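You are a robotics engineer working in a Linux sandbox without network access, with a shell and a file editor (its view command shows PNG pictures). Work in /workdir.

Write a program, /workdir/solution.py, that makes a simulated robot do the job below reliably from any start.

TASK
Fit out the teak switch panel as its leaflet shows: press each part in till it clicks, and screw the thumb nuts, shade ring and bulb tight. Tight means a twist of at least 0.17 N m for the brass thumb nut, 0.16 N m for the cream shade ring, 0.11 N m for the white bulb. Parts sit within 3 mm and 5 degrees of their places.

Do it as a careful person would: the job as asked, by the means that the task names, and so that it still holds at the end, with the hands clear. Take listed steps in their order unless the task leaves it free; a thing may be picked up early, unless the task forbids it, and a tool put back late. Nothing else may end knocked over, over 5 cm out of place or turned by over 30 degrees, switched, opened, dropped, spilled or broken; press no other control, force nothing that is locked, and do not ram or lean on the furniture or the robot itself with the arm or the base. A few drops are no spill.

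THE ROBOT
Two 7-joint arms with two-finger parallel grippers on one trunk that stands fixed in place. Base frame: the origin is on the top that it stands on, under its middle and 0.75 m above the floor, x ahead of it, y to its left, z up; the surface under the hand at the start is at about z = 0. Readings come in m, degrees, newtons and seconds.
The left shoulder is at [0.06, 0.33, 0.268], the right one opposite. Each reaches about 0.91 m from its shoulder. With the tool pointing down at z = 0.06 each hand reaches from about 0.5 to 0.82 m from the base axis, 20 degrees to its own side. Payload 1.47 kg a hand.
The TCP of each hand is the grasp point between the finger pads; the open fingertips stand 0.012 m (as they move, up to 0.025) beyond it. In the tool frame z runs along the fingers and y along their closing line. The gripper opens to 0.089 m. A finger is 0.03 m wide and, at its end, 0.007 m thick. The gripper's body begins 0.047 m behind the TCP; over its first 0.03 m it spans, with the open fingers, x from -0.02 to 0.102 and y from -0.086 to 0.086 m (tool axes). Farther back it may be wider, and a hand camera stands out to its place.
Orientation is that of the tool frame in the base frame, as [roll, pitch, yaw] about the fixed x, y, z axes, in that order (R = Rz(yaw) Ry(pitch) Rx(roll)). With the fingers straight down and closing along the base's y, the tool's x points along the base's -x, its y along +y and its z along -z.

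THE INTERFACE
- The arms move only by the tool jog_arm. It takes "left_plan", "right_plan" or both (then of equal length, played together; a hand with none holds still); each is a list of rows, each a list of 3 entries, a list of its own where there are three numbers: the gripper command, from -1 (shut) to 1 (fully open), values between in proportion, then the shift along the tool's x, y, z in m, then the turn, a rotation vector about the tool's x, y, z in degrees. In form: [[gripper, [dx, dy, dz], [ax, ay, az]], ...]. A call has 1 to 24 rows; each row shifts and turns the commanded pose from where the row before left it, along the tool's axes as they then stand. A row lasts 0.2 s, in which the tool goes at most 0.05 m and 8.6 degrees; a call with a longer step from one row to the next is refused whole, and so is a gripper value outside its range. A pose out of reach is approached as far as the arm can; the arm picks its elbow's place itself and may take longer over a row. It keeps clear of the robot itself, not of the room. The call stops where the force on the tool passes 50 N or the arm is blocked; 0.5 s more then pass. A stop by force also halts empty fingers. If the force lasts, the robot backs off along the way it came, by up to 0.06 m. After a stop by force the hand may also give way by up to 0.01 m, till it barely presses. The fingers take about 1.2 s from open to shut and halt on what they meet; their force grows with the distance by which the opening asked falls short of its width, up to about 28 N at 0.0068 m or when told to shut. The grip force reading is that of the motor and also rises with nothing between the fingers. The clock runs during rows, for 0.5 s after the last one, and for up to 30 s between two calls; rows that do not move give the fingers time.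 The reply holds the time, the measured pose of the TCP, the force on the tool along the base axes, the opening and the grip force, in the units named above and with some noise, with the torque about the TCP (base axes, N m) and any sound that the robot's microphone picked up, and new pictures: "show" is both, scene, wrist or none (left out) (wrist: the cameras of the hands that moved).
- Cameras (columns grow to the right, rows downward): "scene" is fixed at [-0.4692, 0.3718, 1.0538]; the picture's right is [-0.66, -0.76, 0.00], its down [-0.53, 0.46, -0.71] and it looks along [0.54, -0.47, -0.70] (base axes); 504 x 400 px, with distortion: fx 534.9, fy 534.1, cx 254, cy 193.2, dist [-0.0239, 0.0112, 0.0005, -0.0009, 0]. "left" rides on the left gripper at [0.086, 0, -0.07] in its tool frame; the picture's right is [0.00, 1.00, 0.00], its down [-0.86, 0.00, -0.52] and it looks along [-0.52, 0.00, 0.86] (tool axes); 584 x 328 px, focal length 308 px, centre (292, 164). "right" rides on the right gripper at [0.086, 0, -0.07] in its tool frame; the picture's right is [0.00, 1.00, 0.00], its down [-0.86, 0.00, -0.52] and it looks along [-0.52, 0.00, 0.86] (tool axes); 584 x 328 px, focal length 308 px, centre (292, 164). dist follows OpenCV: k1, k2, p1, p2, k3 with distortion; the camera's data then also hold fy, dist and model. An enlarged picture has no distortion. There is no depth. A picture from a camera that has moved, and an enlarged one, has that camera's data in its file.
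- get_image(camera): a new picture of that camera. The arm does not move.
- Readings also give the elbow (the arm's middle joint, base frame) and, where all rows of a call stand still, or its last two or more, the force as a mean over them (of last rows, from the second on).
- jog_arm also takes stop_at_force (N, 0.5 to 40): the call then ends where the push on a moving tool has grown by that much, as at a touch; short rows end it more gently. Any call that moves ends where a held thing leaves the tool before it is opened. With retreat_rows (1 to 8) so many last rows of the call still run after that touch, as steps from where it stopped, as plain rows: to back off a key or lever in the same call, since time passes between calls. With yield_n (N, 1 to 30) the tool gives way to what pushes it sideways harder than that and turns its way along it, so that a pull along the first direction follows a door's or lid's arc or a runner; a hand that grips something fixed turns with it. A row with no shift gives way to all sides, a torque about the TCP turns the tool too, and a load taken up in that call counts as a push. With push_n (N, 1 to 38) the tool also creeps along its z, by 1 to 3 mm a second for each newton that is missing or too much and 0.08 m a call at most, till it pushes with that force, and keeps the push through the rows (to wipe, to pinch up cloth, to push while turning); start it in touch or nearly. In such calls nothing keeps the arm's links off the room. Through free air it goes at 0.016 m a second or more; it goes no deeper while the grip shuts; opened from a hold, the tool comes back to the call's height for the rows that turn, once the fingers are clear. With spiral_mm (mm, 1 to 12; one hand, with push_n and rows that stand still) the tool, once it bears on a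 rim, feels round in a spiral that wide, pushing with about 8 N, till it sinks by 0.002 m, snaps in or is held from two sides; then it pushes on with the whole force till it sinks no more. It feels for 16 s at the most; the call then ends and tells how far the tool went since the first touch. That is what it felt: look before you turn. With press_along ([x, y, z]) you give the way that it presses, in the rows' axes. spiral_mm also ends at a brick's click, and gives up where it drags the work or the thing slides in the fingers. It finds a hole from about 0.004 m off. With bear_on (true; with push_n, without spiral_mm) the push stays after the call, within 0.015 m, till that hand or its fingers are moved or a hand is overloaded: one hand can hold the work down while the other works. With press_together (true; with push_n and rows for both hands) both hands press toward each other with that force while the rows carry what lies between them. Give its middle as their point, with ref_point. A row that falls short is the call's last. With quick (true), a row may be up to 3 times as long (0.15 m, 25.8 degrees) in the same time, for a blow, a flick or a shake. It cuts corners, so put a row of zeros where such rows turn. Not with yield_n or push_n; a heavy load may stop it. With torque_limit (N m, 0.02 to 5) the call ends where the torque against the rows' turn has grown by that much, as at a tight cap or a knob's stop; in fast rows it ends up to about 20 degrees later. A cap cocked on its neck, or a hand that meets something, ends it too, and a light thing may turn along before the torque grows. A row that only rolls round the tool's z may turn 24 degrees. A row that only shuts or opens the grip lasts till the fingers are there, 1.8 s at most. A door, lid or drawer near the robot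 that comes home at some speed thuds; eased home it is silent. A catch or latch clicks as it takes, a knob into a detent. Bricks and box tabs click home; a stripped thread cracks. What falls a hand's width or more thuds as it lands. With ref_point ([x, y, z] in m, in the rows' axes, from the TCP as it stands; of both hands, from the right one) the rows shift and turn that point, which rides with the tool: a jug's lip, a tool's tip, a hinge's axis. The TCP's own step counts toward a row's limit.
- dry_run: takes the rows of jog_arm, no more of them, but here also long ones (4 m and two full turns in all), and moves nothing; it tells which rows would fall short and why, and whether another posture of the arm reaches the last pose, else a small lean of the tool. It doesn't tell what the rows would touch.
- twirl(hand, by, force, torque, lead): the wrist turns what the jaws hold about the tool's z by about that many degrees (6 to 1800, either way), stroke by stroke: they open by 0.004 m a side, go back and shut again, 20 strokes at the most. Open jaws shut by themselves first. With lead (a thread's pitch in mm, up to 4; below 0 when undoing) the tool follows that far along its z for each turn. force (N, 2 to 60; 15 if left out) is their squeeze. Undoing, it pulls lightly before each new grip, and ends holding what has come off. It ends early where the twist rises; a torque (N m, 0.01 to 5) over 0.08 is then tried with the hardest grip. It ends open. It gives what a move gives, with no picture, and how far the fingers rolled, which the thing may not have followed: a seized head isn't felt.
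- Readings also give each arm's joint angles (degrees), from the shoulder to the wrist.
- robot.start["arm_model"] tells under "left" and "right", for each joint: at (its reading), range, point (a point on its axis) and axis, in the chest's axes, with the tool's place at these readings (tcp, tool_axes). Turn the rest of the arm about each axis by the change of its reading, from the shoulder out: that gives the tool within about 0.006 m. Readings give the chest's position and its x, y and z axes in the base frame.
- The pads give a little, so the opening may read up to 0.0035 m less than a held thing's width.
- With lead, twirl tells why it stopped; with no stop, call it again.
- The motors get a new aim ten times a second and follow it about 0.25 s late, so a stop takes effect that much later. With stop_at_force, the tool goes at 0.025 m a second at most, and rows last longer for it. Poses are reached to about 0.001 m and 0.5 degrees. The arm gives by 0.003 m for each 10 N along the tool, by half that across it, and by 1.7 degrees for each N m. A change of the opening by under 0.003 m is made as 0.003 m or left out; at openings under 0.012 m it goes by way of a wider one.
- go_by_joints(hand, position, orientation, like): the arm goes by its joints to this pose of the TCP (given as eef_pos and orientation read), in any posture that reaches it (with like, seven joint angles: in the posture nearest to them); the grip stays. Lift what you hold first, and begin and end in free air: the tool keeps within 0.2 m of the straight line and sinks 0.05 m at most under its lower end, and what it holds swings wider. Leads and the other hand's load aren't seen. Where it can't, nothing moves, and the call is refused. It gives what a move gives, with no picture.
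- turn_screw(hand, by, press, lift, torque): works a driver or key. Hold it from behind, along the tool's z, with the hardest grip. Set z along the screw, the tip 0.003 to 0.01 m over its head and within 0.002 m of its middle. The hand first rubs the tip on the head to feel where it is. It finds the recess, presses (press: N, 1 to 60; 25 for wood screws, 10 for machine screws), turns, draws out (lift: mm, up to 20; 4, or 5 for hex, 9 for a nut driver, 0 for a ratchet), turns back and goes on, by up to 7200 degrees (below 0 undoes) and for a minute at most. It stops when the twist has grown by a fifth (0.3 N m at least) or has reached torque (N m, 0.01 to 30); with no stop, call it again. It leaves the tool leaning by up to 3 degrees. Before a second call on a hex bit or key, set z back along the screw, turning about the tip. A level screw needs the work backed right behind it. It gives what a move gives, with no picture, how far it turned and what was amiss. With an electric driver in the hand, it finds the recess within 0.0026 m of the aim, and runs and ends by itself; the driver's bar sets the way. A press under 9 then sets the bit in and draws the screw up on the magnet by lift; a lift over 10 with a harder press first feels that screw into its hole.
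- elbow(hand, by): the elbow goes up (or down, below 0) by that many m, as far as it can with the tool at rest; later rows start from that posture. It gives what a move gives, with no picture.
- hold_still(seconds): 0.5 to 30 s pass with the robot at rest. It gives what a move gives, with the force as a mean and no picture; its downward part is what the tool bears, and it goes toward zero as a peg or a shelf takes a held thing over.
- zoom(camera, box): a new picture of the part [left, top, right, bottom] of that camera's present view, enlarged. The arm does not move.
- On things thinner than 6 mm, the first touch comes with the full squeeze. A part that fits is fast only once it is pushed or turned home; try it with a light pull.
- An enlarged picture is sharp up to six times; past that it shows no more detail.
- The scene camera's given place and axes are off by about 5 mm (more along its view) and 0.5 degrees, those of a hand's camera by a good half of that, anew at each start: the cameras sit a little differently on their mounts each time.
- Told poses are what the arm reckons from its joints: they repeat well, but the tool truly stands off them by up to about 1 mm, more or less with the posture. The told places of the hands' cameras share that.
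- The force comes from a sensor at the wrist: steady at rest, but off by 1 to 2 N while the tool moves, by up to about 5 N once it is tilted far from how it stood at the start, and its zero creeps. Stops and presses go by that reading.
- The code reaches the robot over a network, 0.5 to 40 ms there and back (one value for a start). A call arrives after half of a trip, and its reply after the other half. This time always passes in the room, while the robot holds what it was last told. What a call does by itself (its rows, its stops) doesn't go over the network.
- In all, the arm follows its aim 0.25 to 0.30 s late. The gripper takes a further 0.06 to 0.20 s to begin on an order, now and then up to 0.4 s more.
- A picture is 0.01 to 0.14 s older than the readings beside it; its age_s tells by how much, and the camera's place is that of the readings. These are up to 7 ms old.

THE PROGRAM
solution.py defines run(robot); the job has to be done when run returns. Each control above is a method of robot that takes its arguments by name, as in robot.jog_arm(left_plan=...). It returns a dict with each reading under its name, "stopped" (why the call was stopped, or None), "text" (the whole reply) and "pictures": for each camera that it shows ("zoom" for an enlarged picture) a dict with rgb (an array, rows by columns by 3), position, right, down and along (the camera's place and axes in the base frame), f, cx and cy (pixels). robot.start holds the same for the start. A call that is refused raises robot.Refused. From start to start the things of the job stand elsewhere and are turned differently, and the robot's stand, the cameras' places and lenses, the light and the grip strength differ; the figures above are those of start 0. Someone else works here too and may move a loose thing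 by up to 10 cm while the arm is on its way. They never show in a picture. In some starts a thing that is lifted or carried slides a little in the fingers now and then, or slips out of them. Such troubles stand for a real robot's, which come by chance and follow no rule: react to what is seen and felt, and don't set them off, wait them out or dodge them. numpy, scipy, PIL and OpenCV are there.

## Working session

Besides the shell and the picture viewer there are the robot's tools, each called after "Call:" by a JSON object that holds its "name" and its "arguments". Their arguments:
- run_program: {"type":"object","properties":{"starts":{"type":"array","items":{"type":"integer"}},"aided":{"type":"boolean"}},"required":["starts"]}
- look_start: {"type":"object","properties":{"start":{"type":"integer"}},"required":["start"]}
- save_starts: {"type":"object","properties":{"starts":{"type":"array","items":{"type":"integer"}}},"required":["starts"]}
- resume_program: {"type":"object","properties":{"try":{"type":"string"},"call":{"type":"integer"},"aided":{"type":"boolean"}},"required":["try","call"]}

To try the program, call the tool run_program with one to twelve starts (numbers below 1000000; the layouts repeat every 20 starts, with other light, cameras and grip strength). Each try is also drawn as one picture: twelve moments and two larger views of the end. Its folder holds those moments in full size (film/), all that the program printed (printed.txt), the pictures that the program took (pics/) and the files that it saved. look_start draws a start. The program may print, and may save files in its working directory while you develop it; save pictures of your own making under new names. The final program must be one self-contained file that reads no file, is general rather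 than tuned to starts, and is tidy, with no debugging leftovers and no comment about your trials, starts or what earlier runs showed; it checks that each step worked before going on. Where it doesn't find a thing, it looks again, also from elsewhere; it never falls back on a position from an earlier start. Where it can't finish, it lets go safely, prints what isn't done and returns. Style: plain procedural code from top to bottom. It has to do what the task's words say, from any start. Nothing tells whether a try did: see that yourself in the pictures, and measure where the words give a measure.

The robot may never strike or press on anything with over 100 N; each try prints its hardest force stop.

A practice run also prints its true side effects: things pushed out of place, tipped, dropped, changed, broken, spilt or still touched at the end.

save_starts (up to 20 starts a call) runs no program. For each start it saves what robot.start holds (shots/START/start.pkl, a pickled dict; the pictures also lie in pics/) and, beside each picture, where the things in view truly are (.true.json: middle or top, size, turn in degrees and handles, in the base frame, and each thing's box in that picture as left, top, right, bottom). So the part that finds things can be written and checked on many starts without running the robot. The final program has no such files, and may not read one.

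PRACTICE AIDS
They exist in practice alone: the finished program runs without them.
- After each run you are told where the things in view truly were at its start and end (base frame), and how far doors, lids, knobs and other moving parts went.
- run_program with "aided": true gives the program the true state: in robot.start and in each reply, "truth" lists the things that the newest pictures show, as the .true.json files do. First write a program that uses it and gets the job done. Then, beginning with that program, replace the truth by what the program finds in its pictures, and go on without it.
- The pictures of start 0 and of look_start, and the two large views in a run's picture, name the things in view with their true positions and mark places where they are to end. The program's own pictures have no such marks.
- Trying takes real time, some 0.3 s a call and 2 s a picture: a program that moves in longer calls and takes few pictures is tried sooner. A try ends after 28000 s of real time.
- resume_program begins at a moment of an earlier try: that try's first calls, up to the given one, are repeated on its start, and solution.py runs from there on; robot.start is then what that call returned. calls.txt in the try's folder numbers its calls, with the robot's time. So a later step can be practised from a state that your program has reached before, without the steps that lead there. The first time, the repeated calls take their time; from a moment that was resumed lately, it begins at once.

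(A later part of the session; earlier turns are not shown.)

```bash
cd /workdir/dev; cat p0.py c0.py
```

```text
from k1 import *

# ---------------------------------------------------------------- the parts (mm, z up from the foot)


def side_marks(width, places, breadth, low, high):
    """Outlines of the brass contacts on both long sides of a leg."""
    outlines = []
    for y in places:
        outline = np.array([[width / 2, y + dy * breadth / 2, z]
                            for dy, z in ((-1, low), (1, low), (1, high), (-1, high))]) * MM
        outlines += [outline, outline * [-1, -1, 1]]
    return outlines


def dome(radius, middle, height, angles):
    return [(radius * np.cos(a), middle + height * np.sin(a)) for a in np.radians(angles)]


def pins(radius, length):
    return [turned([(radius - 0.6, 0), (radius, 1), (radius, length)], x) for x in (-9.5, 9.5)]


def module_shape(top):
    return make_shape([block(20.2, 38.2, 0, 18, 1.5, (2, 0)), block(24, 46, 18, 30.2, 1.7, (1, 1)), top],
                      side_marks(20.2, (-10.1, 10.1), 5.4, 7.5, 12.3))


BOARD_TOP = 33
SLOTS = [-117 + 29 * number for number in range(7)]
STUDS = (-143, 83)
NEAR_ROW, FAR_ROW = -45, 38
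BOARD = make_shape(
    [block(330, 160, 0, BOARD_TOP, 4), turned([(27, BOARD_TOP), (27, 40.7), (23.5, 44.2)], 112, FAR_ROW),
     turned([(18, 44.2), (18, 66.5), (17, 67.5)], 112, FAR_ROW)]
    + [turned([(radius, low), (radius, high)], x, NEAR_ROW)
       for x in STUDS for radius, low, high in ((8, BOARD_TOP, 45.5), (2.8, 45.5, 68))],
    [oblong(21, 39, BOARD_TOP, x=x, y=NEAR_ROW) for x in SLOTS] + [oblong(39, 39, BOARD_TOP, x=134, y=NEAR_ROW)]
    + [oblong(47, 39, BOARD_TOP, x=x, y=FAR_ROW) for x in (-38, 26)]
    + [oblong(23, 45, BOARD_TOP, x=x, y=FAR_ROW) for x in (-135, -95)] + [circle(14.3, 67.5, 112, FAR_ROW)])
RACK = make_shape([block(170, 56, 0, 22, 3)],
                  [circle(13.7, 22, 58)] + [circle(3, 22, x + side) for x in (2, -60) for side in (-9.5, 9.5)])

# The least and the most by which a colour is lighter, warmer and greener than the table.
COLOURS = {"table": ((-0.8, -0.09, -0.03), (0.27, 0.09, 0.03)), "teak": ((-0.9, 0.15, -0.12), (0.2, 0.6, -0.02)),
           "oak": ((-0.6, 0.1, 0.0), (0.4, 0.6, 0.12)), "cream": ((0.12, -0.24, -0.02), (0.8, -0.05, 0.05)),
           "white": ((-0.2, -2, -0.25), (2, -0.2, 0.03)), "grey": ((-0.7, -0.6, -0.09), (0.45, -0.2, 0.02)),
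           "black": ((-4, -0.7, -0.11), (0.0, -0.16, 0.02)), "plain": ((-4, -0.7, -0.11), (2, -0.16, 0.02)),
           "brown": ((-2, -0.25, -0.22), (0.1, 0.55, -0.075)), "red": ((-2, 0, -1), (0.5, 2, -0.22)),
           "brass": ((-1.5, -0.3, 0.075), (1.5, 2, 0.6)), "green": ((-2, -0.9, 0.07), (1, -0.05, 1)),
           "blue": ((-1, -3, -0.5), (1, -0.62, 0.3)), "dark": ((-5, -2, -0.3), (-0.2, 2, 0.07))}


def side_grip(bearing, width, half, low, high, cost=0.0, middle=0):
    """Two opposite faces to hold a part by: how far apart, half their breadth, their lower and upper end, their middle."""
    return {"frame": turn("z", bearing), "width": width, "half": half, "low": low, "high": high, "cost": cost,
            "middle": middle, "deepest": low + 2}


def end_grip(length):
    """A hold on a plug that lies flat, between its pins and its head."""
    return dict(side_grip(0, length, 9, -3, 3, 3), frame=shift(z=length / 2 * MM) @ turn("x", 90), deepest=-99)


# "turns" is how many turns about z look alike (0: round), "entry" how far above its seat a part first touches (mm),
# "solid" how much of its outline its colour fills, "rests" what it can lie on, and "deck" the height of a flat top.
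# "thread" holds the pitch (mm), the twist to ask for (N m), the squeeze (N) and the thread's length (mm).
MODULE_GRIPS = [side_grip(0, 46, 11, 18, 30), side_grip(90, 24, 22, 18, 30)]
SWITCH = {"shape": module_shape(block(13, 23.6, 30.2, 44, 2, (0, 1), 1.2)), "turns": 2, "entry": 17.5,
          "grips": MODULE_GRIPS + [side_grip(90, 12.6, 10, 31, 44, 0.8), side_grip(0, 23, 5, 31, 44, 1.5)]}
SOCKET = {"shape": make_shape([block(45.5, 37.6, 0, 17.7, 1.5, (1.5, 0)), block(52, 46, 17.7, 30, 3)],
                              [circle(2.75, 30, x) for x in (-9.5, 9.5)] + [circle(2.4, 30.2, 0, y) for y in (-17, 17)]),
          "turns": 2, "rests": "foot flank side head", "entry": 17.5,
          "grips": [side_grip(0, 46, 23, 18, 30), side_grip(90, 52, 20, 18, 30)]}
KINDS = {
    "board": {"shape": BOARD, "colour": "teak", "turns": 1, "solid": 0.6, "deck": BOARD_TOP},
    "rack": {"shape": RACK, "colour": "oak", "turns": 1, "solid": 0.5, "deck": 22},
    "cover strip": {"shape": make_shape([block(250, 54, 0, 10, 4.4)],
                                        [oblong(16, 28, 10, x=29 * number) for number in range(-3, 4)]
                                        + [circle(3.1, 10, x) for x in (-113, 113)]),
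                    "colour": "cream", "turns": 2, "solid": 0.6, "deck": 10, "entry": 23,
                    "grips": [side_grip(0, 54, 20, 0, 10, abs(x) / 25, x) for x in (0, -25, 25, -50, 50)]},
    "red module": dict(SWITCH, colour="red"),
    "white module": dict(SWITCH, colour="white"),
    "brown module": dict(SWITCH, colour="brown"),
    "bell module": {"shape": module_shape(turned([(6.3, 30.2), (6, 43), (5.2, 44)])), "colour": "black", "turns": 2,
                    "entry": 17.5, "grips": MODULE_GRIPS + [side_grip(bearing, 12.3, 2, 31, 44, 2) for bearing in (0, 90)]},
    "thumb nut": {"shape": make_shape([turned([(7.9, 0), (7.9, 6.4)]), turned([(11.85, 6.4), (11.85, 18)])],
                                      [circle(3.15, 18), circle(3.15, 0)[::-1]]),
                  "colour": "brass", "turns": 0, "rests": "foot side head", "entry": 12, "thread": (1.0, 0.24, 15, 6),
                  "grips": [side_grip(0, 23.7, 2, 6.5, 18)]},
    "fuse carrier": {"shape": make_shape([block(22.3, 44.3, 0, 18, 1.5, (1.5, 0)), block(28, 52, 18, 29.5, 3.2, (1.2, 1.8)),
                                          block(15.8, 41.2, 29.5, 44.2, 4, (0, 1.5), 1)],
                                         side_marks(22.3, (-14, 14), 7, 4.5, 14)
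                                         + [circle(4.6, 44.4, 0, y) for y in (-11, 11)]),
                     "colour": "white", "turns": 2, "entry": 17.5,
                     "grips": [side_grip(0, 52, 11, 18, 29), side_grip(90, 28, 23, 18, 29),
                               side_grip(90, 15.5, 17, 30, 44, 0.6), side_grip(0, 41, 5, 30, 44, 1)]},
    "white socket": dict(SOCKET, colour="white"),
    "brown socket": dict(SOCKET, colour="brown"),
    "shade ring": {"shape": make_shape([turned([(26.75, 0), (26.75, 16)])], [circle(18.9, 16), circle(18.9, 0)[::-1]]),
                   "colour": "cream", "turns": 0, "rests": "foot side", "solid": 0.3, "entry": 23,
                   "thread": (2.0, 0.23, 15, 3.5), "grips": [side_grip(0, 53.5, 2, 1, 16)]},
    "regulator": {"shape": make_shape([block(37.5, 37.5, 0, 18, 1.5, (1.5, 0)), block(46, 46, 18, 30, 3.4, (1, 1)),
                                       turned([(3, 30), (3, 41), (2, 42)])]),
                  "colour": "grey", "turns": 4, "rests": "foot side", "entry": 17.5,
                  "grips": [side_grip(bearing, 46, 20, 18, 30) for bearing in (0, 90)]},
    "bulb": {"shape": make_shape([turned([(11.1, 0), (12.6, 2), (12.6, 21.5)]),
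                                  turned([(13.5, 21.5), (15.8, 32.8), (18.8, 41.8)]),
                                  turned([(18.8, 41.8)] + dome(22.9, 54.8, 23.2, [-18, 0, 20, 40, 60, 80]))]),
             "colour": "white", "turns": 0, "rests": "foot side", "entry": 21, "thread": (3.0, 0.16, 12, 6),
             "grips": [side_grip(0, 45.8, 3, 46, 62)]},
    "knob": {"shape": make_shape([turned([(13.7, 0), (13.7, 20)])], [circle(9, 20), circle(3.2, 0)[::-1]]),
             "colour": "plain", "turns": 0, "rests": "foot side head", "solid": 0.7, "entry": 11,
             "grips": [side_grip(0, 27.4, 2, 2, 20)]},
    "charger": {"shape": make_shape(pins(1.9, 16.5) + [block(36, 22, 16.5, 60, 4, (1.5, 1.5))]), "colour": "black",
                "turns": 2, "rests": "side flank head", "entry": 16,
                "grips": [side_grip(90, 36, 9, 19, 58), side_grip(0, 22, 15, 19, 58), end_grip(60)]},
    "night light": {"shape": make_shape(pins(2.3, 15.6) + [block(36, 26, 15.6, 35.4, 5.6, (1.5, 2)),
                                                           turned([(12.2, 35.4)] + dome(12.4, 50, 12, [0, 25, 50, 75]))]),
                    "colour": "green", "turns": 2, "rests": "foot side flank", "entry": 16,
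                    "grips": [side_grip(90, 36, 9, 17, 34), side_grip(0, 26, 14, 17, 34), end_grip(62)]},
}

# The leaflet's steps: the parts of each, and where their feet sit on the board (x, y, z in mm).
ROW = ["red", "white", "white", "brown", "white", "brown", "bell"]
STEPS = [[(colour + " module", (x, NEAR_ROW, 15)) for colour, x in zip(ROW, SLOTS)],
         [("cover strip", (-30, NEAR_ROW, 46))],
         [("thumb nut", (x, NEAR_ROW, 56)) for x in STUDS],
         [("fuse carrier", (x, FAR_ROW, 15)) for x in (-135, -95)],
         [("white socket", (-38, FAR_ROW, 15.5)), ("brown socket", (26, FAR_ROW, 15.5))],
         [("shade ring", (112, FAR_ROW, 44.2)), ("regulator", (134, NEAR_ROW, 15))],
         [("bulb", (112, FAR_ROW, 46)), ("knob", (134, NEAR_ROW, 45.5))],
         [("charger", (-38, FAR_ROW, 29.5)), ("night light", (26, FAR_ROW, 29.5))]]


def rest_poses(name):
    """The ways a kind of thing can lie on a level face, the usual one first, each with the headings that tell it apart."""
    kind = KINDS[name]
    shape, turns = kind["shape"], kind["turns"]
    if "deck" in kind:
        return [(np.eye(4), np.arange(0, 360 / turns, 3))]
    planes = ConvexHull(shape["points"]).equations
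    ways = {"foot": np.eye(4), "side": turn("x", 90), "head": turn("x", 180), "flank": turn("y", 90)}
    rests = []
    for way in [ways[word] for word in kind.get("rests", "foot flank side").split()]:
        rate = planes[:, :3] @ -way[2, :3]
        face = planes[np.argmax(rate / -(planes[:, :3] @ shape["middle"] + planes[:, 3]))]
        pose = np.eye(4)
        pose[:3, :3] = Rotation.align_vectors([-UP], [way[:3, :3] @ face[:3]])[0].as_matrix() @ way[:3, :3]
        pose = shift(*-carried(pose, shape["middle"])[:2], -face[3]) @ pose
        level = abs(pose[2, 2]) > 0.99
        rests.append((pose, np.arange(0, (360 / turns if turns else 1) if level else 360, 12)))
    return rests


PARTS = [name for name in KINDS if "deck" not in KINDS[name]]
RESTS = {name: rest_poses(name) for name in KINDS}
from p0 import *

# ---------------------------------------------------------------- keeping clear


def box_points(low, high, spacing):
    """Points (m) over the surface of a box that is given in mm."""
    axes = [np.linspace(a, b, int(np.ceil(abs(b - a) / spacing)) + 1) for a, b in zip(low, high)]
    grid = np.stack(np.meshgrid(*axes), -1).reshape(-1, 3)
    return grid[np.any((grid == low) | (grid == high), 1)] * MM


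def gripper_boxes(opening, width):
    """Boxes (mm, tool frame) of one finger and its links, at this opening round a thing of this width."""
    inner, tip = opening / MM / 2, tip_reach(width) / MM
    return [((-16, inner, tip - 10), (16, inner + 7, tip)), ((-16, inner, tip - 43), (16, inner + 13, tip - 10)),
            ((-17, inner, tip - 62), (17, inner + 20, tip - 43)), ((-19, 20, -80), (19, min(inner + 51, 87), tip - 62))]


GRIPPER_BULK = np.vstack([box_points((-27, -53, -80), (27, 53, -45), 14), box_points((-55, -45, -130), (40, 45, -80), 16),
                          box_points((68, -16, -105), (111, 16, -68), 11), box_points((-40, -40, -250), (40, 40, -130), 20)])
COLUMN = make_shape([turned([(63, 0), (63, 10)]), turned([(50, 10), (50, 150), (70, 200), (70, 330)])])
MAST = make_shape([turned([(48, 0), (48, 70)]), turned([(22, 70), (22, 900)])])


@functools.lru_cache(maxsize=None)
def gripper_points(opening, width):
    """Points over the fingers, and over the rest of the gripper."""
    boxes = gripper_boxes(opening, width)
    fingers = np.vstack([box_points(low, high, 4.5) for low, high in boxes[:2]])
    links = np.vstack([box_points(low, high, 10) for low, high in boxes[2:]])
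    return np.vstack([fingers, fingers * [1, -1, 1]]), np.vstack([links, links * [1, -1, 1], GRIPPER_BULK])


def finger_shape(gap):
    """Both fingers as they stand in the hand's own pictures."""
    outline = [(gap / MM / 2 + y, tip_reach(gap) / MM + z) for y, z in ((0, 0), (7, 0), (0, -62), (21, -62))]
    return dict(make_shape([np.array([[x, side * y, z] for x in (-16, 16) for y, z in outline]) * MM
                            for side in (1, -1)]), halo=MM)


def trunk():
    return [(MAST, np.eye(4))] + [(COLUMN, shift(*SHOULDER[hand][:2])) for hand in HANDS]


def clearance(points, obstacles, enough):
    """The least distance from the points to the obstacles, up to enough; below 0 inside one."""
    least = enough
    for shape, pose in obstacles:
        local = carried(inverse(pose), points)
        local = local[np.all((local > shape["low"] - least) & (local < shape["high"] + least), 1)]
        for body in shape["bodies"] if len(local) else []:
            least = min(least, (local @ body["planes"][:, :3].T + body["planes"][:, 3]).max(1).min())
    return least


def surroundings(*without):
    """Shapes and poses of all that is known to stand on the table."""
    return trunk() + [(thing["shape"], thing["pose"]) for thing in state["things"]
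                      if not any(thing is other for other in without)]


def middle_of(thing):
    return carried(thing["pose"], thing["shape"]["middle"])


def the(name):
    return next((thing for thing in state["things"] if thing["kind"] == name), None)


def loose_parts():
    return [thing for thing in state["things"] if thing["kind"] in PARTS and "seat" not in thing]


def forget(things):
    state["things"] = [thing for thing in state["things"] if not any(thing is other for other in things)]


def skin(shape):
    """Points over a shape, close enough together to tell its distance from other things."""
    if "skin" not in shape:
        runs = [np.linspace(start, end, 2 + int(np.linalg.norm(end - start) / 0.008)) for start, end in shape["edges"][:, :2]]
        shape["skin"] = np.unique(np.vstack(runs).round(3), axis=0)
    return shape["skin"]


def gap_between(one, other):
    return min(clearance(carried(a["pose"], skin(a["shape"])), [(b["shape"], b["pose"])], 0.05)
               for a, b in ((one, other), (other, one)))


def crowding(hand, tool, points, obstacles):
    """The cost of standing at this pose: 0 with room all round, infinite where something would be hit."""
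    posture = easiest_posture(hand, tool)
    if posture is None:
        return np.inf
    fingers, bulk = carried(tool, points[0]), carried(tool, points[1])
    arm = posture["wrist"] + np.linspace(0, 1, 5)[:, None] * (posture["elbow"] - posture["wrist"])
    near = clearance(fingers, obstacles, 0.008)
    far = min(clearance(bulk, obstacles, 0.04), bulk[:, 2].min(), arm[:, 2].min() - 0.06,
              clearance(arm, obstacles[3:], 0.1) - 0.06)
    shaft = carried(tool, [[0, 0, -0.12], [0, 0, -0.18], [0, 0, -0.25]])
    far = min(far, np.linalg.norm((shaft - SHOULDER[other_hand(hand)]) * [1, 1, 0.5], axis=1).min() - 0.178)
    if near < 0.0008 or fingers[:, 2].min() < 0.001 or far < 0.004:
        return np.inf
    return 4 * np.exp(-near / 0.0015) + 3 * np.exp(-far / 0.012)


def other_hand(hand):
    return HANDS[hand == "left"]


def open_route(hand, start, goal, points, obstacles, lowest=0.0):
    """The lowest route on which these points of the gripper and its load keep clear; None if there is none."""
    for height in [height for height in (0.11, 0.14, 0.18, 0.23, 0.28, 0.34) if height >= lowest]:
        for radii in ((0.24, 0.42), (0.2, 0.28), (0.33, 0.4)):
            poses = route(hand, start, goal, height, radii)
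            rising = int(start[2, 3] < height)
            pose = ([start] + poses)[rising]
            for _, along, about in rows_through(pose, poses[rising:], 0, 0.02, 8):
                pose = pose @ step_pose(np.r_[along, np.radians(about)])
                wanted = min(0.015, 0.001 + 0.3 * min(np.linalg.norm(pose[:2, 3] - end[:2, 3]) for end in (start, goal)))
                if clearance(carried(pose, points), obstacles, wanted) < wanted:
                    break
            else:
                yield poses


def travel(hand, goal, lowest=0.0):
    """Takes the tool, and what it holds, over all that stands on the table to a pose in free air."""
    opening = round((state["grip"][hand] + 1) / 2 * WIDEST, 3) if state["grip"][hand] > -1 else round(finger_gap(hand), 3)
    points = np.vstack(gripper_points(opening, opening))
    held = state["held"]
    if held and held["hand"] == hand:
        points = np.vstack([points, carried(inverse(held["hold"]), skin(held["thing"]["shape"]))])
    for last in (False, True):
        for poses in itertools.islice(open_route(hand, state["aim"][hand], goal, points, surroundings(), lowest), 7):
            if in_reach(hand, poses):
                if not jog(hand, poses):
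                    raise Setback("the arm was stopped on its way")
                return
        if last or not straighten(hand):
            raise Setback("there is no way for the arm")


def station(hand, bearing, radius, height, roll=0):
    return from_polar(hand, (bearing, radius, height, roll, 0, 0))


def straighten(hand):
    """Brings the arm into its easiest posture, high up where nothing is near. Tells whether it went."""
    bearing = np.clip(polar(hand, state["aim"][hand])[0], -80, 80)
    rest = station(hand, bearing, 0.27, 0.36)
    poses = route(hand, state["aim"][hand], rest, 0.3, (0.24, 0.42))
    while poses and not in_reach(hand, poses):
        poses.pop()
    if poses:
        jog(hand, poses)
    if tool_pose(hand)[2, 3] < 0.22:
        return False
    try:
        call("go_by_joints", hand=hand, position=rest[:3, 3].tolist(), like=easiest_posture(hand, rest)["joints"].tolist(),
             orientation=Rotation.from_matrix(rest[:3, :3]).as_euler("xyz", degrees=True).tolist())
    except state["robot"].Refused:
        return False
    return True


def park(hand):
    side = 1 if hand == "left" else -1
    goal = station(hand, 74 * side, 0.36, 0.28, 16 * side)
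    if apart(goal, tool_pose(hand))[0] > 0.02:
        travel(hand, goal, 0.23)


def use(hand):
    """Gets one hand ready for work, with the other out of its way."""
    park(other_hand(hand))
    state["busy"] = hand
    posture = easiest_posture(hand, tool_pose(hand))
    if posture and abs(posture["joints"][2] - state["reading"][hand + "_joint angles"][2]) > 35:
        straighten(hand)


# ---------------------------------------------------------------- choosing a grasp

LEANS = (0, -12, 12, -22, 22, -32, 32, -40, 40, -45, 45, -50, 50, -55, 55)
BACK = 0.075


def cheapest_first(entries, *tests):
    """Yields the entries, cheapest first. Each test adds to an entry's cost, and is only made when it matters."""
    queue = [(entry["cost"], number, 0, entry) for number, entry in enumerate(entries)]
    heapq.heapify(queue)
    while queue:
        cost, number, done, entry = heapq.heappop(queue)
        if done == len(tests):
            yield dict(entry, cost=cost)
        else:
            cost += tests[done](entry)
            if np.isfinite(cost):
                heapq.heappush(queue, (cost, number, done + 1, entry))


def remembering(function):
    """A function of a hand, a pose and some sizes that works each answer out only once."""
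    answers = {}

    def answer(hand, pose, *sizes):
        key = (hand, (pose.round(4) + 0.0).tobytes(), *sizes)
        if key not in answers:
            answers[key] = function(hand, pose, *sizes)
        return answers[key]
    return answer


@remembering
def strain_at(hand, tool):
    posture = easiest_posture(hand, tool)
    return np.inf if posture is None else posture["strain"]


def finger_place(grip, lean, poses):
    """The tool's pose in a part's frame that lays the pads best on a grip's faces, clear of the table at all poses."""
    across = np.array([np.cos(np.radians(lean)), -np.sin(np.radians(lean))])
    ahead = np.array([across[1], -across[0]])
    face = np.stack(np.meshgrid(np.linspace(-1, 1, 7) * grip["half"] + grip["middle"],
                                np.linspace(grip["low"], grip["high"], 9)), -1).reshape(-1, 2)
    centre = face.mean(0)
    tips = centre + np.stack(np.meshgrid(np.arange(-20, 20.1, 2), np.arange(-20, 20.1, 1)), -1).reshape(-1, 2)
    for side in (-16, 16):
        if grip["cost"] or across[0] > 0.5:
            tips = tips[(tips + side * across)[:, 1] >= grip["deepest"]]
        for pose in poses:
            up = (pose @ grip["frame"])[2]
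            tips = tips[(tips + side * across) @ up[[0, 2]] + up[3] / MM - abs(up[1]) * (grip["width"] / 2 + 12) >= 2.5]
    offsets = face[None] - tips[:, None]
    touched = (np.abs(offsets @ across) < 15) & (offsets @ ahead < -1) & (offsets @ ahead > -34)
    if not touched.any():
        return None, np.inf
    aside = np.abs(touched @ face[:, 0] / np.maximum(touched.sum(1), 1) - grip["middle"])
    cost = 0.12 / (touched.mean(1) + 0.01) + aside / 15 + np.linalg.norm(tips - 13 * ahead - centre, axis=1) / 40
    along, height = tips[cost.argmin()] * MM
    tool = shift(along, 0, height) @ turn("y", lean) @ turn("x", 180) @ shift(z=-tip_reach(grip["width"] * MM))
    return grip["frame"] @ tool, cost.min() + grip["cost"]


def slant(tool):
    return np.degrees(np.arccos(np.clip(-tool[2, 2], -1, 1)))


def askew_pose(pose, degrees):
    """A pose turned about the upright through its own place."""
    return shift(*pose[:3, 3]) @ turn("z", degrees) @ shift(*-pose[:3, 3]) @ pose


def pick_pose(pose, grasp):
    return askew_pose(pose, grasp["askew"]) @ grasp["hold"]


def grasps(name, pose, landing, hands, steepest=56, askews=(0,)):
    """Ways to hold a part that lies at this pose, so that it can also be set down as landing shows. An askew grasp
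    turns the part as the fingers shut."""
    kind = KINDS[name]
    floors = {0.0} | {other["pose"][2, 3] + KINDS[other["kind"]]["deck"] * MM for other in state["things"]
                      if "deck" in KINDS.get(other["kind"], {}) and other["kind"] != name
                      and clearance(carried(pose, kind["shape"]["points"]), [(other["shape"], other["pose"])], 1) < 0.02}
    found = []
    for grip, bearing in itertools.product(kind["grips"], range(0, 1 if kind["turns"] else 180, 30)):
        grip = dict(grip, frame=turn("z", bearing) @ grip["frame"])
        up, up_later = (pose @ grip["frame"])[2], (landing @ grip["frame"])[2]
        if max(abs(up[1]), abs(up_later[1])) > 0.45:
            continue
        for lean, floor in itertools.product(np.degrees(np.arctan2(up_later[0], up_later[2])) + LEANS, floors):
            axes = grip["frame"] @ turn("y", lean) @ turn("x", 180)
            if slant(pose @ axes) > 56 or slant(landing @ axes) > steepest:
                continue
            held, cost = finger_place(grip, lean, [raised(pose, -floor), landing])
            cost += (slant(landing @ axes) / 30) ** 2 + (slant(pose @ axes) / 60) ** 2
            found += [{"hand": hand, "hold": held @ turn("z", roll), "width": grip["width"] * MM, "askew": askew,
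                       "cost": cost + abs(askew) / 8 + 0.8 * (hand != state["busy"])}
                      for hand, roll, askew in itertools.product(hands, (0, 180), askews if kind["turns"] else [0])
                      if np.isfinite(cost)]
    return found


def picking(pose, obstacles):
    """Two tests for grasps of a part at this pose: the arm's strain, and the room for the opened fingers."""
    @remembering
    def room(hand, tool, width, span):
        if not np.isfinite(strain_at(hand, tool @ shift(z=-BACK))):
            return np.inf, 0
        return min((crowding(hand, tool, gripper_points(span + spare, width), obstacles) + 0.003 / spare, span + spare)
                   for spare in (0.016, 0.011, 0.007))

    def roomy(grasp):
        span = round(grasp["width"] + 0.04 * abs(np.sin(np.radians(grasp["askew"]))), 4)
        cost, grasp["opening"] = room(grasp["hand"], pick_pose(pose, grasp), grasp["width"], span)
        return cost
    return (lambda grasp: 0.6 * strain_at(grasp["hand"], pick_pose(pose, grasp))), roomy


def placing(obstacles):
    """Two tests for grasps with a goal: the arm's strain there, and the room for the fingers to let go."""
    room = remembering(lambda hand, tool, width: crowding(hand, tool, gripper_points(width + 0.008, width), obstacles))
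    return (lambda plan: strain_at(plan["hand"], plan["goal"] @ plan["hold"]),
            lambda plan: room(plan["hand"], plan["goal"] @ plan["hold"], plan["width"]))


def alike_turns(name):
    """The turns about its own z after which a part looks the same."""
    return [turn("z", angle) for angle in np.arange(0, 360, 360 / (KINDS[name]["turns"] or 12))]


def seat_grasps(name, pose, seat):
    """Each grasp of a part at this pose with each way to turn it into its seat."""
    steepest = 1 if "thread" in KINDS[name] else 56
    return [dict(grasp, goal=seat @ alike, seating=True)
            for grasp in grasps(name, pose, seat, state["calibrated"], steepest) for alike in alike_turns(name)]


def direct_plans(thing, seat, unheeded=()):
    """Ways to take a part straight to its seat, best first."""
    reach, room = picking(thing["pose"], surroundings(*unheeded))
    reach_later, room_later = placing(surroundings(thing, *unheeded))
    return cheapest_first(seat_grasps(thing["kind"], thing["pose"], seat), reach, reach_later, room, room_later)


def best_of_each_hand(entries, count, *tests):
    return [entry for hand in HANDS for entry in
            itertools.islice(cheapest_first([entry for entry in entries if entry["hand"] == hand], *tests), count)]


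def resting_poses(name):
    """One pose for each side that a part can lie on."""
    poses = [rest @ alike for rest, _ in RESTS[name] for alike in alike_turns(name)]
    return list({(pose[2, :3].round(2) + 0.0).tobytes(): pose for pose in reversed(poses)}.values())


def landings(thing):
    """The ways to set a part down on the table: as it lies, or nearer to upright."""
    poses = resting_poses(thing["kind"])
    same = max(poses, key=lambda pose: pose[2, :3] @ thing["pose"][2, :3])
    return [same] + [pose for pose in poses if pose[2, 2] > same[2, 2] + 0.4]


def ferry_plans(thing, seat, spots, unheeded=()):
    """Ways to set a part down on a free spot from where it can go to its seat (or anywhere, with no seat), best first."""
    name, others = thing["kind"], surroundings(thing, *unheeded)
    plans = []
    for landing in landings(thing):
        choices = grasps(name, thing["pose"], landing, HANDS, askews=(0, -15, 15, -30, 30))
        picks = best_of_each_hand(choices, 5, *picking(thing["pose"], surroundings(*unheeded)))
        onward = None if seat is None else best_of_each_hand(seat_grasps(name, landing, seat), 6, *placing(others))
        for (spot, cost), angle in itertools.product(spots if onward != [] else [], range(0, 360, 30)):
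            goal = shift(*spot) @ turn("z", angle) @ landing
            plans += [dict(pick, goal=goal, onward=onward, seating=False, cost=pick["cost"] + cost - 4 * landing[2, 2]
                           + min((later["cost"] for later in onward or []), default=0)) for pick in picks]
    ways_on = {}

    def way_on(plan):
        key = plan["goal"].tobytes()
        if plan["onward"] and key not in ways_on:
            best = next(cheapest_first(plan["onward"], *picking(plan["goal"], others)), {"cost": np.inf})
            ways_on[key] = best["cost"] - min(later["cost"] for later in plan["onward"])
        return ways_on.get(key, 0)
    return cheapest_first(plans, *placing(others), way_on)
```

```bash
cd /workdir/dev; cat j0.py x5.py
```

```text
from l0 import *

# ---------------------------------------------------------------- taking and leaving parts


def rise(hand, height):
    """Goes straight up, or back along the fingers where the arm can't."""
    start = state["aim"][hand]
    goals = [raised(start, height), start @ shift(z=-height)]
    return jog(hand, [next((goal for goal in goals if in_reach(hand, [goal])), goals[0])])


def still_held():
    held = state["held"]
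    return abs(finger_gap(held["hand"]) - held["width"] + 0.001) < 0.005


def pick_up(thing, plan):
    """Goes to a part, makes sure that it still lies there, grips it and lifts it."""
    hand, name = plan["hand"], thing["kind"]
    use(hand)
    state["grip"][hand] = grip_command(plan["opening"])
    travel(hand, pick_pose(thing["pose"], plan) @ shift(z=-BACK))
    view = snap(hand)
    others = [other for other in state["things"] if other is not thing and other["kind"] != "clutter"]
    seen = rated(name, thing["pose"], [view], [covered(view, others, 1)], (7, 5, 4, 3, 2, 1.5))
    moved, turned_by = np.linalg.norm(middle_of(seen) - middle_of(thing)), apart(seen["pose"], thing["pose"])[1]
    log("HOVER", name, f"sure {seen['sure']:.2f} share {seen['share']:.2f}", (middle_of(seen) - middle_of(thing)) * 1000, round(turned_by, 1))  # DEV
    if seen["sure"] < 0.2 or moved > 0.007 or (turned_by > 10 and KINDS[name]["turns"]):
        raise Setback(f"the {name} isn't as it was")
    thing["pose"] = seen["pose"]
    tool, later = pick_pose(thing["pose"], plan), plan["goal"] @ plan["hold"]
    if not in_reach(hand, [tool] + route(hand, tool, later, 0.18, (0.24, 0.42))):
        raise Setback("the arm can't do this grasp")
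    if not jog(hand, [tool @ shift(z=-0.032)], rest=0):
        raise Setback("the arm was stopped over a part")
    if not jog(hand, [tool], rest=0, stop_at_force=5):
        if apart(tool, tool_pose(hand))[0] > 0.003:
            jog(hand, [state["aim"][hand] @ shift(z=-0.05)])
            raise Setback(f"the fingers met something at the {name}")
        jog(hand, [raised(state["aim"][hand], 0.001)], rest=0)
    set_fingers(hand, 0)
    if abs(finger_gap(hand) - plan["width"] + 0.001) > 0.005:
        set_fingers(hand, max(plan["opening"], finger_gap(hand) + 0.006))
        rise(hand, 0.06)
        raise Setback(f"the fingers didn't get the {name}")
    forget([thing])
    state["held"] = {"thing": thing, "hand": hand, "hold": plan["hold"], "width": plan["width"]}
    if not rise(hand, 0.05) or not still_held():
        raise Setback(f"the {name} didn't come up")


def let_go(pose):
    """Opens the fingers a little, leaves the part at this pose and draws back."""
    held = state["held"]
    set_fingers(held["hand"], held["width"] + 0.008)
    held["thing"].update(pose=pose, guesses=[held["thing"]])
    state["things"].append(held["thing"])
    state["held"] = None
    rise(held["hand"], 0.06)


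def sight_held():
    """A view of the held part, after which its place between the fingers and the tool's own pose are known."""
    hand = state["held"]["hand"]
    view = snap(hand)
    if not still_held() or fit_held(view) < 0.2:
        raise Setback("the part isn't seen between the fingers")
    return view


def room_for(goal):
    """Whether the held part can be left at this pose, as it now sits in the fingers."""
    held = state["held"]
    tool, points = goal @ held["hold"], gripper_points(held["width"] + 0.008, held["width"])
    return np.isfinite(crowding(held["hand"], raised(tool, 0.0015), points, surroundings()))


def set_down(goal):
    held = state["held"]
    hand = held["hand"]
    travel(hand, raised(goal @ held["hold"], 0.035))
    sight_held()
    if not room_for(goal):
        raise Setback("the part has slid too far to be set down there")
    tool = goal @ held["hold"]
    if not jog(hand, [raised(tool, 0.035), raised(tool, 0.012)], rest=0):
        raise Setback("the arm was stopped over the table")
    jog(hand, [raised(tool, -0.004)], pace=0.002, rest=0, stop_at_force=3)
    if tool_pose(hand)[2, 3] > tool[2, 3] + 0.006:
        raise Setback("something lies where the part was to go")
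    let_go(goal)


def put_aside():
    """Sets the held part down wherever there is room; if there is none, lowers it till it rests and lets go."""
    held = state["held"]
    thing = dict(held["thing"], pose=tool_pose(held["hand"]) @ inverse(held["hold"]))
    plans = [dict(held, goal=shift(*spot) @ turn("z", angle) @ landing, cost=cost + (slant(landing @ held["hold"]) / 30) ** 2)
             for spot, cost in free_spots(thing, middle_of(thing)) for landing in resting_poses(thing["kind"])
             for angle in range(0, 360, 30) if slant(landing @ held["hold"]) < 62]
    for plan in itertools.islice(cheapest_first(plans, *placing(surroundings())), 0, 40, 8):
        try:
            return set_down(plan["goal"])
        except Setback:
            hold(held["hand"], 4)
            if not still_held():
                return note_loss()
            rise(held["hand"], 0.03)
    jog(held["hand"], [raised(tool_pose(held["hand"]), 0.005 - tool_pose(held["hand"])[2, 3])], pace=0.005, stop_at_force=3)
    let_go(tool_pose(held["hand"]) @ inverse(held["hold"]))


def note_loss():
    """Remembers that the held part fell, and about where to look for it."""
    held = state["held"]
    place = tool_pose(held["hand"])[:2, 3]
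    held["thing"].update(pose=shift(*place) @ RESTS[held["thing"]["kind"]][0][0], guesses=[held["thing"]], sure=0.9)
    state["things"].append(held["thing"])
    state["held"] = None
    state["decks"] = ["rack", "cover strip", "board"]


def recover():
    """After a setback: leaves the hand empty and in free air."""
    hand = state["busy"]
    if state["held"]:
        hold(hand, 6)
        if not still_held():
            note_loss()
    if tool_pose(hand)[2, 3] < 0.13:
        rise(hand, 0.04)
    if state["held"]:
        put_aside()


def fingertip_pose(top, without):
    """A hand and a pose for pressing with shut fingertips on this point."""
    obstacles = surroundings(without)
    options = [{"hand": hand, "cost": (tilt / 15) ** 2 + 2 * (hand != state["busy"]),
                "tool": shift(*top) @ turn("z", bearing) @ turn("y", tilt) @ turn("x", 180) @ shift(z=-tip_reach(0))}
               for hand in state["calibrated"] for bearing in range(0, 360, 30) for tilt in (0, -10, 10, -20, 20)]
    best = next(cheapest_first(options, lambda option: strain_at(option["hand"], option["tool"]),
                               lambda option: crowding(option["hand"], raised(option["tool"], 0.004), gripper_points(0, 0),
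                                                       obstacles)), None)
    if not best:
        raise Setback("no fingertip gets there")
    return best["hand"], best["tool"]


def touch_top(thing):
    """Sets shut fingertips on the top of a thing. Returns the hand, and the pose at which it should have touched."""
    top = carried(thing["pose"], thing["shape"]["points"])[:, 2].max()
    hand, tool = fingertip_pose(np.r_[middle_of(thing)[:2], top], thing)
    use(hand)
    set_fingers(hand, 0)
    travel(hand, raised(tool, 0.035))
    jog(hand, [raised(tool, -0.004)], pace=0.004, rest=0, stop_at_force=4)
    return hand, tool


def downward(hand):
    """Straight down, in the tool's axes."""
    return (-tool_pose(hand)[2, :3]).tolist()


def drag_clear(thing):
    """Draws a thing away from what hems it in, with the fingertips pressed on its top."""
    others = [other for other in state["things"] if other is not thing and gap_between(thing, other) < 0.05]
    steps = [turn("z", angle)[:3, 0] * length for angle in range(0, 360, 30) for length in (0.012, 0.02, 0.028)]
    step = min(steps, key=lambda step: sum(np.exp(-gap_between(dict(thing, pose=shift(*step) @ thing["pose"]), other) / 0.01)
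                                           * (3 if other["kind"] == "stand" else 1) for other in others))
    log("DRAG", thing["kind"], step)  # DEV
    hand, _ = touch_top(thing)
    hold(hand, 3, push_n=6, press_along=downward(hand))
    jog(hand, [shift(*step) @ state["aim"][hand]], pace=0.003, push_n=6, press_along=downward(hand))
    state["aim"][hand] = tool_pose(hand)
    rise(hand, 0.04)
    thing["pose"] = shift(*step) @ thing["pose"]


# ---------------------------------------------------------------- fitting parts to the board


def find_board_again():
    board = the("board")
    before = board["pose"]
    view = view_of(middle_of(board), 0.33)
    fits = []
    for pose in guesses_at("board", view, view["centre"], 130):
        if apart(pose, before)[1] < 60:
            move_board(pose)
            fits.append((fit_board(view, (4, 3, 2, 1.5, 1, 1)), board["pose"]))
    share, pose = max(fits, key=lambda fit: fit[0], default=(0, before))
    move_board(pose if share > 0.3 else before)
    if share <= 0.3:
        raise Setback("the board isn't to be seen")


def line_up(seat):
    """Brings the held part just over its seat, by what the hand's camera shows of both. Returns the tool's pose home."""
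    held = state["held"]
    hand, entry = held["hand"], KINDS[held["thing"]["kind"]]["entry"] * MM
    for look in range(6):
        if tool_pose(hand)[2, 3] > 0.3 or look == 0:
            travel(hand, raised(the("board")["pose"] @ seat @ held["hold"], entry + 0.03))
        view = sight_held()
        if fit_board(view, (8, 6, 5, 4, 3, 2, 1.5, 1)) <= 0.3:
            find_board_again()
            travel(hand, raised(the("board")["pose"] @ seat @ held["hold"], entry + 0.03))
            continue
        home = the("board")["pose"] @ seat @ held["hold"]
        if not room_for(the("board")["pose"] @ seat):
            raise Setback("the part has slid too far for its seat")
        over = raised(home, entry + 0.007)
        distance, angle = apart(over, view["tool"])
        log("LINE", (over[:3, 3] - view["tool"][:3, 3]) * 1000, round(angle, 2))  # DEV
        if distance < 0.002 and angle < 1.5:
            return home
        level = raised(over, max(0, view["tool"][2, 3] - over[2, 3]))
        if not in_reach(hand, [level, home]) or not jog(hand, [level, over], pace=0.012):
            raise Setback("the arm can't get to the seat")
    raise Setback("the part can't be lined up")


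def above(hand, home):
    return tool_pose(hand)[2, 3] - home[2, 3]


def lower(home, rim, push):
    """Lowers the held part till it bears; on the rim, it feels round for the way in. Tells whether it is past the rim."""
    hand = state["held"]["hand"]
    jog(hand, [raised(home, above(hand, home)), raised(home, -0.002)], pace=0.003, rest=0, stop_at_force=push / 2 + 1)
    hold(hand, 6, push_n=push, press_along=downward(hand))
    log("LOW", (tool_pose(hand)[:3, 3] - home[:3, 3]) * 1000)  # DEV
    if above(hand, home) > rim:
        hold(hand, 10, push_n=push, spiral_mm=3, press_along=downward(hand))
        log("SPIRAL", (tool_pose(hand)[:3, 3] - home[:3, 3]) * 1000)  # DEV
    return above(hand, home) <= rim


def height_seen(thing):
    """How far a part stands above its seat, as the busy hand's camera sees it; None if it isn't seen there."""
    view = snap(state["busy"])
    forget([thing])
    fit_board(view, (6, 4, 3, 2, 1.5, 1))
    thing["pose"] = the("board")["pose"] @ thing["seat"]
    fits = [fit_shape(thing["shape"], raised(thing["pose"], height * MM), [view], (0.3, 0.3, 3, 0, 0, 0), surroundings()[3:])
            for height in (0, 3, 6, 10)]
    state["things"].append(thing)
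    pose, share, _ = max(fits, key=lambda fit: fit[1])
    log("SEEN", thing["kind"], [(round((f[0][2, 3] - thing["pose"][2, 3]) * 1000, 1), round(float(f[1]), 2)) for f in fits])  # DEV
    return pose[2, 3] - thing["pose"][2, 3] if share > 0.25 else None


def leave_seated(seat):
    thing = state["held"]["thing"]
    thing["seat"] = seat
    let_go(the("board")["pose"] @ seat)
    return thing


def press_in(seat, home):
    """Presses the held part into its seat till it clicks. Tells whether it went in; if not, it is still held."""
    hand, kind = state["held"]["hand"], KINDS[state["held"]["thing"]["kind"]]
    clicks = state["clicks"]
    if not lower(home, kind["entry"] * MM - 0.004, 12) and state["clicks"] == clicks:
        return False
    for force in (22, 32):
        if state["clicks"] == clicks:
            hold(hand, 6, push_n=force, press_along=downward(hand))
    log("PRESSED", (tool_pose(hand)[:3, 3] - home[:3, 3]) * 1000, state["clicks"] - clicks)  # DEV
    thing = leave_seated(seat)
    height_seen(thing)  # DEV
    for force in (28, 38):
        if state["clicks"] == clicks:
            hand, tool = touch_top(thing)
            hold(hand, 8, push_n=force, press_along=downward(hand))
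            log("TOP", above(hand, tool) * 1000, state["clicks"] - clicks)  # DEV
            rise(hand, 0.05)
    if state["clicks"] == clicks:
        del thing["seat"]
        raise Setback(f"the {thing['kind']} didn't click")
    return True


def lay_on(seat, home):
    """Lays the held strip over the modules and studs. Tells whether it went down; if not, it is still held."""
    if not lower(home, 0.003, 10):
        return False
    thing = leave_seated(seat)
    height = height_seen(thing)
    if height is None or height > 0.003:
        del thing["seat"]
        raise Setback("the strip doesn't lie flat")
    return True


def screw_on(seat, home):
    """Screws the held part on till it is tight. Tells whether it found the thread; if not, it is still held."""
    hand, kind = state["held"]["hand"], KINDS[state["held"]["thing"]["kind"]]
    pitch, torque, squeeze, length = kind["thread"]
    if not lower(home, (length + 3) * MM, 6):
        return False
    tight = False
    for _ in range(3):
        if not tight:
            reply = call("twirl", hand=hand, by=1800, force=squeeze, torque=torque, lead=pitch)
            state["aim"][hand], state["grip"][hand] = tool_pose(hand), grip_command(finger_gap(hand))
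            tight = "torque asked for" in (reply["stopped"] or "")
    log("SCREWED", (tool_pose(hand)[:3, 3] - home[:3, 3]) * 1000, tight)  # DEV
    thing = leave_seated(seat)
    height = height_seen(thing)
    if not tight or height is None or height > 0.003:
        del thing["seat"]
        raise Setback(f"the {thing['kind']} isn't tight on its seat")
    return True


def install(seat):
    held = state["held"]
    kind = KINDS[held["thing"]["kind"]]
    method = screw_on if "thread" in kind else lay_on if "deck" in kind else press_in
    for _ in range(3):
        if method(seat, line_up(seat)):
            return
        rise(held["hand"], 0.025)
    raise Setback(f"the {held['thing']['kind']} doesn't go in")


# ---------------------------------------------------------------- the job


def promise(thing, name):
    """How likely a thing that was seen is a part of this kind."""
    alike = {KINDS[thing["kind"]]["colour"], KINDS[name]["colour"]}
    sure = max([guess["sure"] for guess in thing["guesses"] if guess["kind"] == name], default=0.1 * (len(alike) == 1))
    return sure * np.exp(-(np.linalg.norm(middle_of(thing) - middle_of(the("board"))) / 0.8) ** 4)


def locate_strip():
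    strip = the("cover strip")
    views = [look_at(middle_of(strip), 0.3)] if strip else []
    for wider in (False, True):
        if strip and strip["sure"]:
            return strip
        forget([strip])
        strip = find_flat("cover strip", survey_views() if wider else views)
        state["things"] += [strip] if strip else []
    if not strip:
        raise Setback("the cover strip isn't to be seen")
    return strip


def locate(name):
    """A loose part of this kind, just seen from near. Where it isn't as last seen, the search grows wider."""
    if name == "cover strip":
        return locate_strip()
    for search in range(2):
        if search:
            state["decks"] = ["rack", "cover strip", "board"]
            take_stock(survey_views(), work_zone())
        tried = []
        for _ in range(4):
            likely = [thing for thing in loose_parts() if promise(thing, name) > 0.05
                      and all(np.linalg.norm(middle_of(thing) - place) > 0.015 for place in tried)]
            if not likely:
                break
            tried.append(middle_of(max(likely, key=lambda thing: promise(thing, name))))
            look_at(tried[-1])
            there = [thing for thing in loose_parts() if np.linalg.norm(middle_of(thing) - tried[-1]) < 0.07]
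            log("LOOK", name, tried[-1], [(t["kind"], round(float(t["sure"]), 2), round(float(t["pose"][2, 2]), 1), np.round((middle_of(t) - tried[-1]) * 1000).tolist(), [(g["kind"], round(float(g["sure"]), 2)) for g in t["guesses"] if g["kind"] != t["kind"]][:1]) for t in there])  # DEV
            found = [thing for thing in there if thing["kind"] == name and thing["sure"] > 0.33]
            if found:
                return max(found, key=lambda thing: thing["sure"] - 3 * np.linalg.norm(middle_of(thing) - tried[-1]))
            look_at(tried[-1], 0.36)
    raise Setback(f"no {name} is to be seen")


def wanted_parts():
    """The loose things that are likeliest to be the parts still missing on the board; others are left alone."""
    wanted = []
    for name in PARTS:
        missing = sum(kind == name for step in STEPS for kind, _ in step)
        missing -= sum(thing["kind"] == name and "seat" in thing for thing in state["things"])
        wanted += sorted((thing for thing in loose_parts() if thing["kind"] == name),
                         key=lambda thing: -promise(thing, name))[:missing]
    return wanted


def untried(plans, thing, tried):
    """The first of these plans that isn't much like one that was tried before."""
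    for plan in plans:
        tool = pick_pose(thing["pose"], plan)
        if not any(hand == plan["hand"] and apart(tool, other)[0] < 0.006 and apart(tool, other)[1] < 8
                   for hand, other in tried):
            tried.append((plan["hand"], tool))
            return plan
    return None


def move_away(thing, tried):
    """Takes a part that is in the way to a free spot."""
    look_at(middle_of(thing))
    thing = min(loose_parts(), key=lambda other: np.linalg.norm(middle_of(other) - middle_of(thing)), default=None)
    if not any(thing is other for other in wanted_parts()):
        raise Setback("what was in the way isn't there now")
    plan = untried(ferry_plans(thing, None, free_spots(thing, middle_of(thing))), thing, tried)
    if not plan:
        return drag_clear(thing)
    log_plan("AWAY", thing, plan)  # DEV
    pick_up(thing, plan)
    set_down(plan["goal"])


def work_on(name, place, tried):
    """Makes the next move toward fitting a part: clears its way, shifts it to where it can be held well, or fits it.
    Tells whether it is now fitted."""
    thing = locate(name)
    board = the("board")["pose"]
    seat = board @ shift(*np.array(place) * MM)
    others = [other for other in wanted_parts() if other is not thing]
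    hindering = [other for other in others if gap_between(other, dict(thing, pose=raised(seat, 0.015))) < 0.002
                 or (name == "cover strip" and gap_between(other, thing) < 0.003)]
    if hindering:
        move_away(hindering[0], tried)
        return False
    plan = untried(direct_plans(thing, seat), thing, tried)
    if not plan:
        blocked = untried(direct_plans(thing, seat, others), thing, list(tried))
        spots = free_spots(thing, seat[:3, 3]) if name in PARTS else []
        plan = spots and untried(ferry_plans(thing, seat, spots), thing, tried)
        blocked = blocked or (spots and not plan and untried(ferry_plans(thing, seat, spots, others), thing, list(tried)))
        if not plan and blocked:
            points = np.vstack(gripper_points(blocked["opening"], blocked["width"]))
            points = np.vstack([carried(tool, points) for tool in (pick_pose(thing["pose"], blocked), blocked["goal"] @ blocked["hold"])])
            move_away(min(others, key=lambda other: clearance(points, [(other["shape"], other["pose"])], 0.1)), tried)
            return False
        plan = plan or (spots and thing["pose"][2, 2] < -0.5 and untried(ferry_plans(thing, None, spots), thing, tried))
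    if not plan:
        drag_clear(thing)
        return False
    log_plan("PLAN", thing, plan)  # DEV
    pick_up(thing, plan)
    if plan["seating"]:
        install(inverse(board) @ plan["goal"])
    else:
        set_down(plan["goal"])
    return plan["seating"]


def fit_part(name, place):
    """Fits one part, beginning afresh after each setback. Tells whether it sits."""
    tried = []
    for _ in range(9):
        try:
            if work_on(name, place, tried):
                return True
        except (Setback, state["robot"].Refused) as trouble:
            print(f"{name}: {trouble}")
            log("SETBACK", name, trouble)  # DEV
            recover()
    return False


def run(robot):
    state.update(robot=robot, reading=robot.start)
    for hand in HANDS:
        state["aim"][hand], state["grip"][hand] = tool_pose(hand), 1.0
        state["mount"][hand] = state["told mount"][hand] = inverse(tool_pose(hand)) @ told_camera(robot.start["pictures"][hand])
    undone = [part for step in STEPS for part in step]
    try:
        survey()
        log_things()  # DEV
        for step in STEPS:
            for part in step:
                log("=====", part, round(state["reading"]["clock"]), round(time.process_time()))  # DEV
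                if fit_part(*part):
                    undone.remove(part)
            if any(part in undone for part in step):
                break
    except (Setback, robot.Refused) as trouble:
        print("Stopped:", trouble)
    finally:  # DEV
        dump()  # DEV
    for hand in HANDS:
        try:
            park(hand)
        except (Setback, robot.Refused):
            rise(hand, 0.1)
    print("Not done: " + ", ".join(name for name, _ in undone) if undone else "All parts are fitted.")
import pickle,time
np.set_printoptions(precision=3,suppress=True,linewidth=200,legacy='1.25')
LOG=open('log.txt','w')
def log(*a): print(*a,file=LOG,flush=True)
def trace(control,a):
    r=state['reading']
    h=a.get('hand') or ('left' if 'left_plan' in a else 'right')
    extra=[l[:330] for l in r['text'].split('\n') if not l.startswith(('left_','right_','chest','clock','stops so')) and 'joints allow' not in l and 'force on the tool changed' not in l]
    f=lambda v,n=1:' '.join(f'{x:.{n}f}' for x in v)
    opt={k:v for k,v in a.items() if k not in('hand','left_plan','right_plan','position','orientation','like','press_along')}
    log(f"  t{r['clock']:.0f}",control[:3],h[0],f(np.array(r[h+'_eef_pos'])*1000),'|',f(r[h+'_orientation']),'F',f(r[h+'_wrist_force']),'T',f(r[h+'_wrist_torque'],2),'g',r[h+'_finger_gap'],r[h+'_grasp_force'],'q',f(r[h+'_joint angles'],0),opt or '','STOP' if r['stopped'] else '',extra or '')
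SHOTS=[]
def brief(t): return {k:(v if k!='shape' else v['points'] if t['kind'] not in KINDS else None) for k,v in t.items() if k!='guesses'}
def keep_shot(reply,view):
    held=state['held']; picture=dict(reply['pictures']['zoom'],truth=reply.get('truth'))
    if not SHOTS: log('KEYS',list(reply))
    SHOTS.append(dict({k:v for k,v in picture.items() if k!='rgb'},hand=view['hand'],tool=view['tool'],gap=finger_gap(view['hand']),mount=dict(state['mount']),tint=dict(state['table tint']),decks=list(state['decks']),
        things=[brief(t) for t in state['things']],held=held and dict(held,thing=brief(held['thing'])),clock=state['reading']['clock']))
    log('SHOT',len(SHOTS)-1)
    if len(SHOTS)%10==0: dump()
def dump(): pickle.dump((SHOTS,{k:state.get(k) for k in('bare','top','calibrated','told mount')}),open('shots.pkl','wb'))
def log_plan(tag,th,p): log(tag,th['kind'],p['hand'],f"seat {p['seating']} c{p['cost']:.1f} w{p['width']*1000:.0f} o{p['opening']*1000:.0f} s{slant(pick_pose(th['pose'],p)):.0f}/{slant(p['goal']@p['hold']):.0f} a{p['askew']}",middle_of(th),p['goal'][:3,3])
def log_things():
    for t in state['things']: log('THING',t['kind'],middle_of(t),round(t['pose'][2,2],1),round(t.get('sure',0),2),(t['shape']['high']-t['shape']['low']) if t['kind'] not in KINDS else '')
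```

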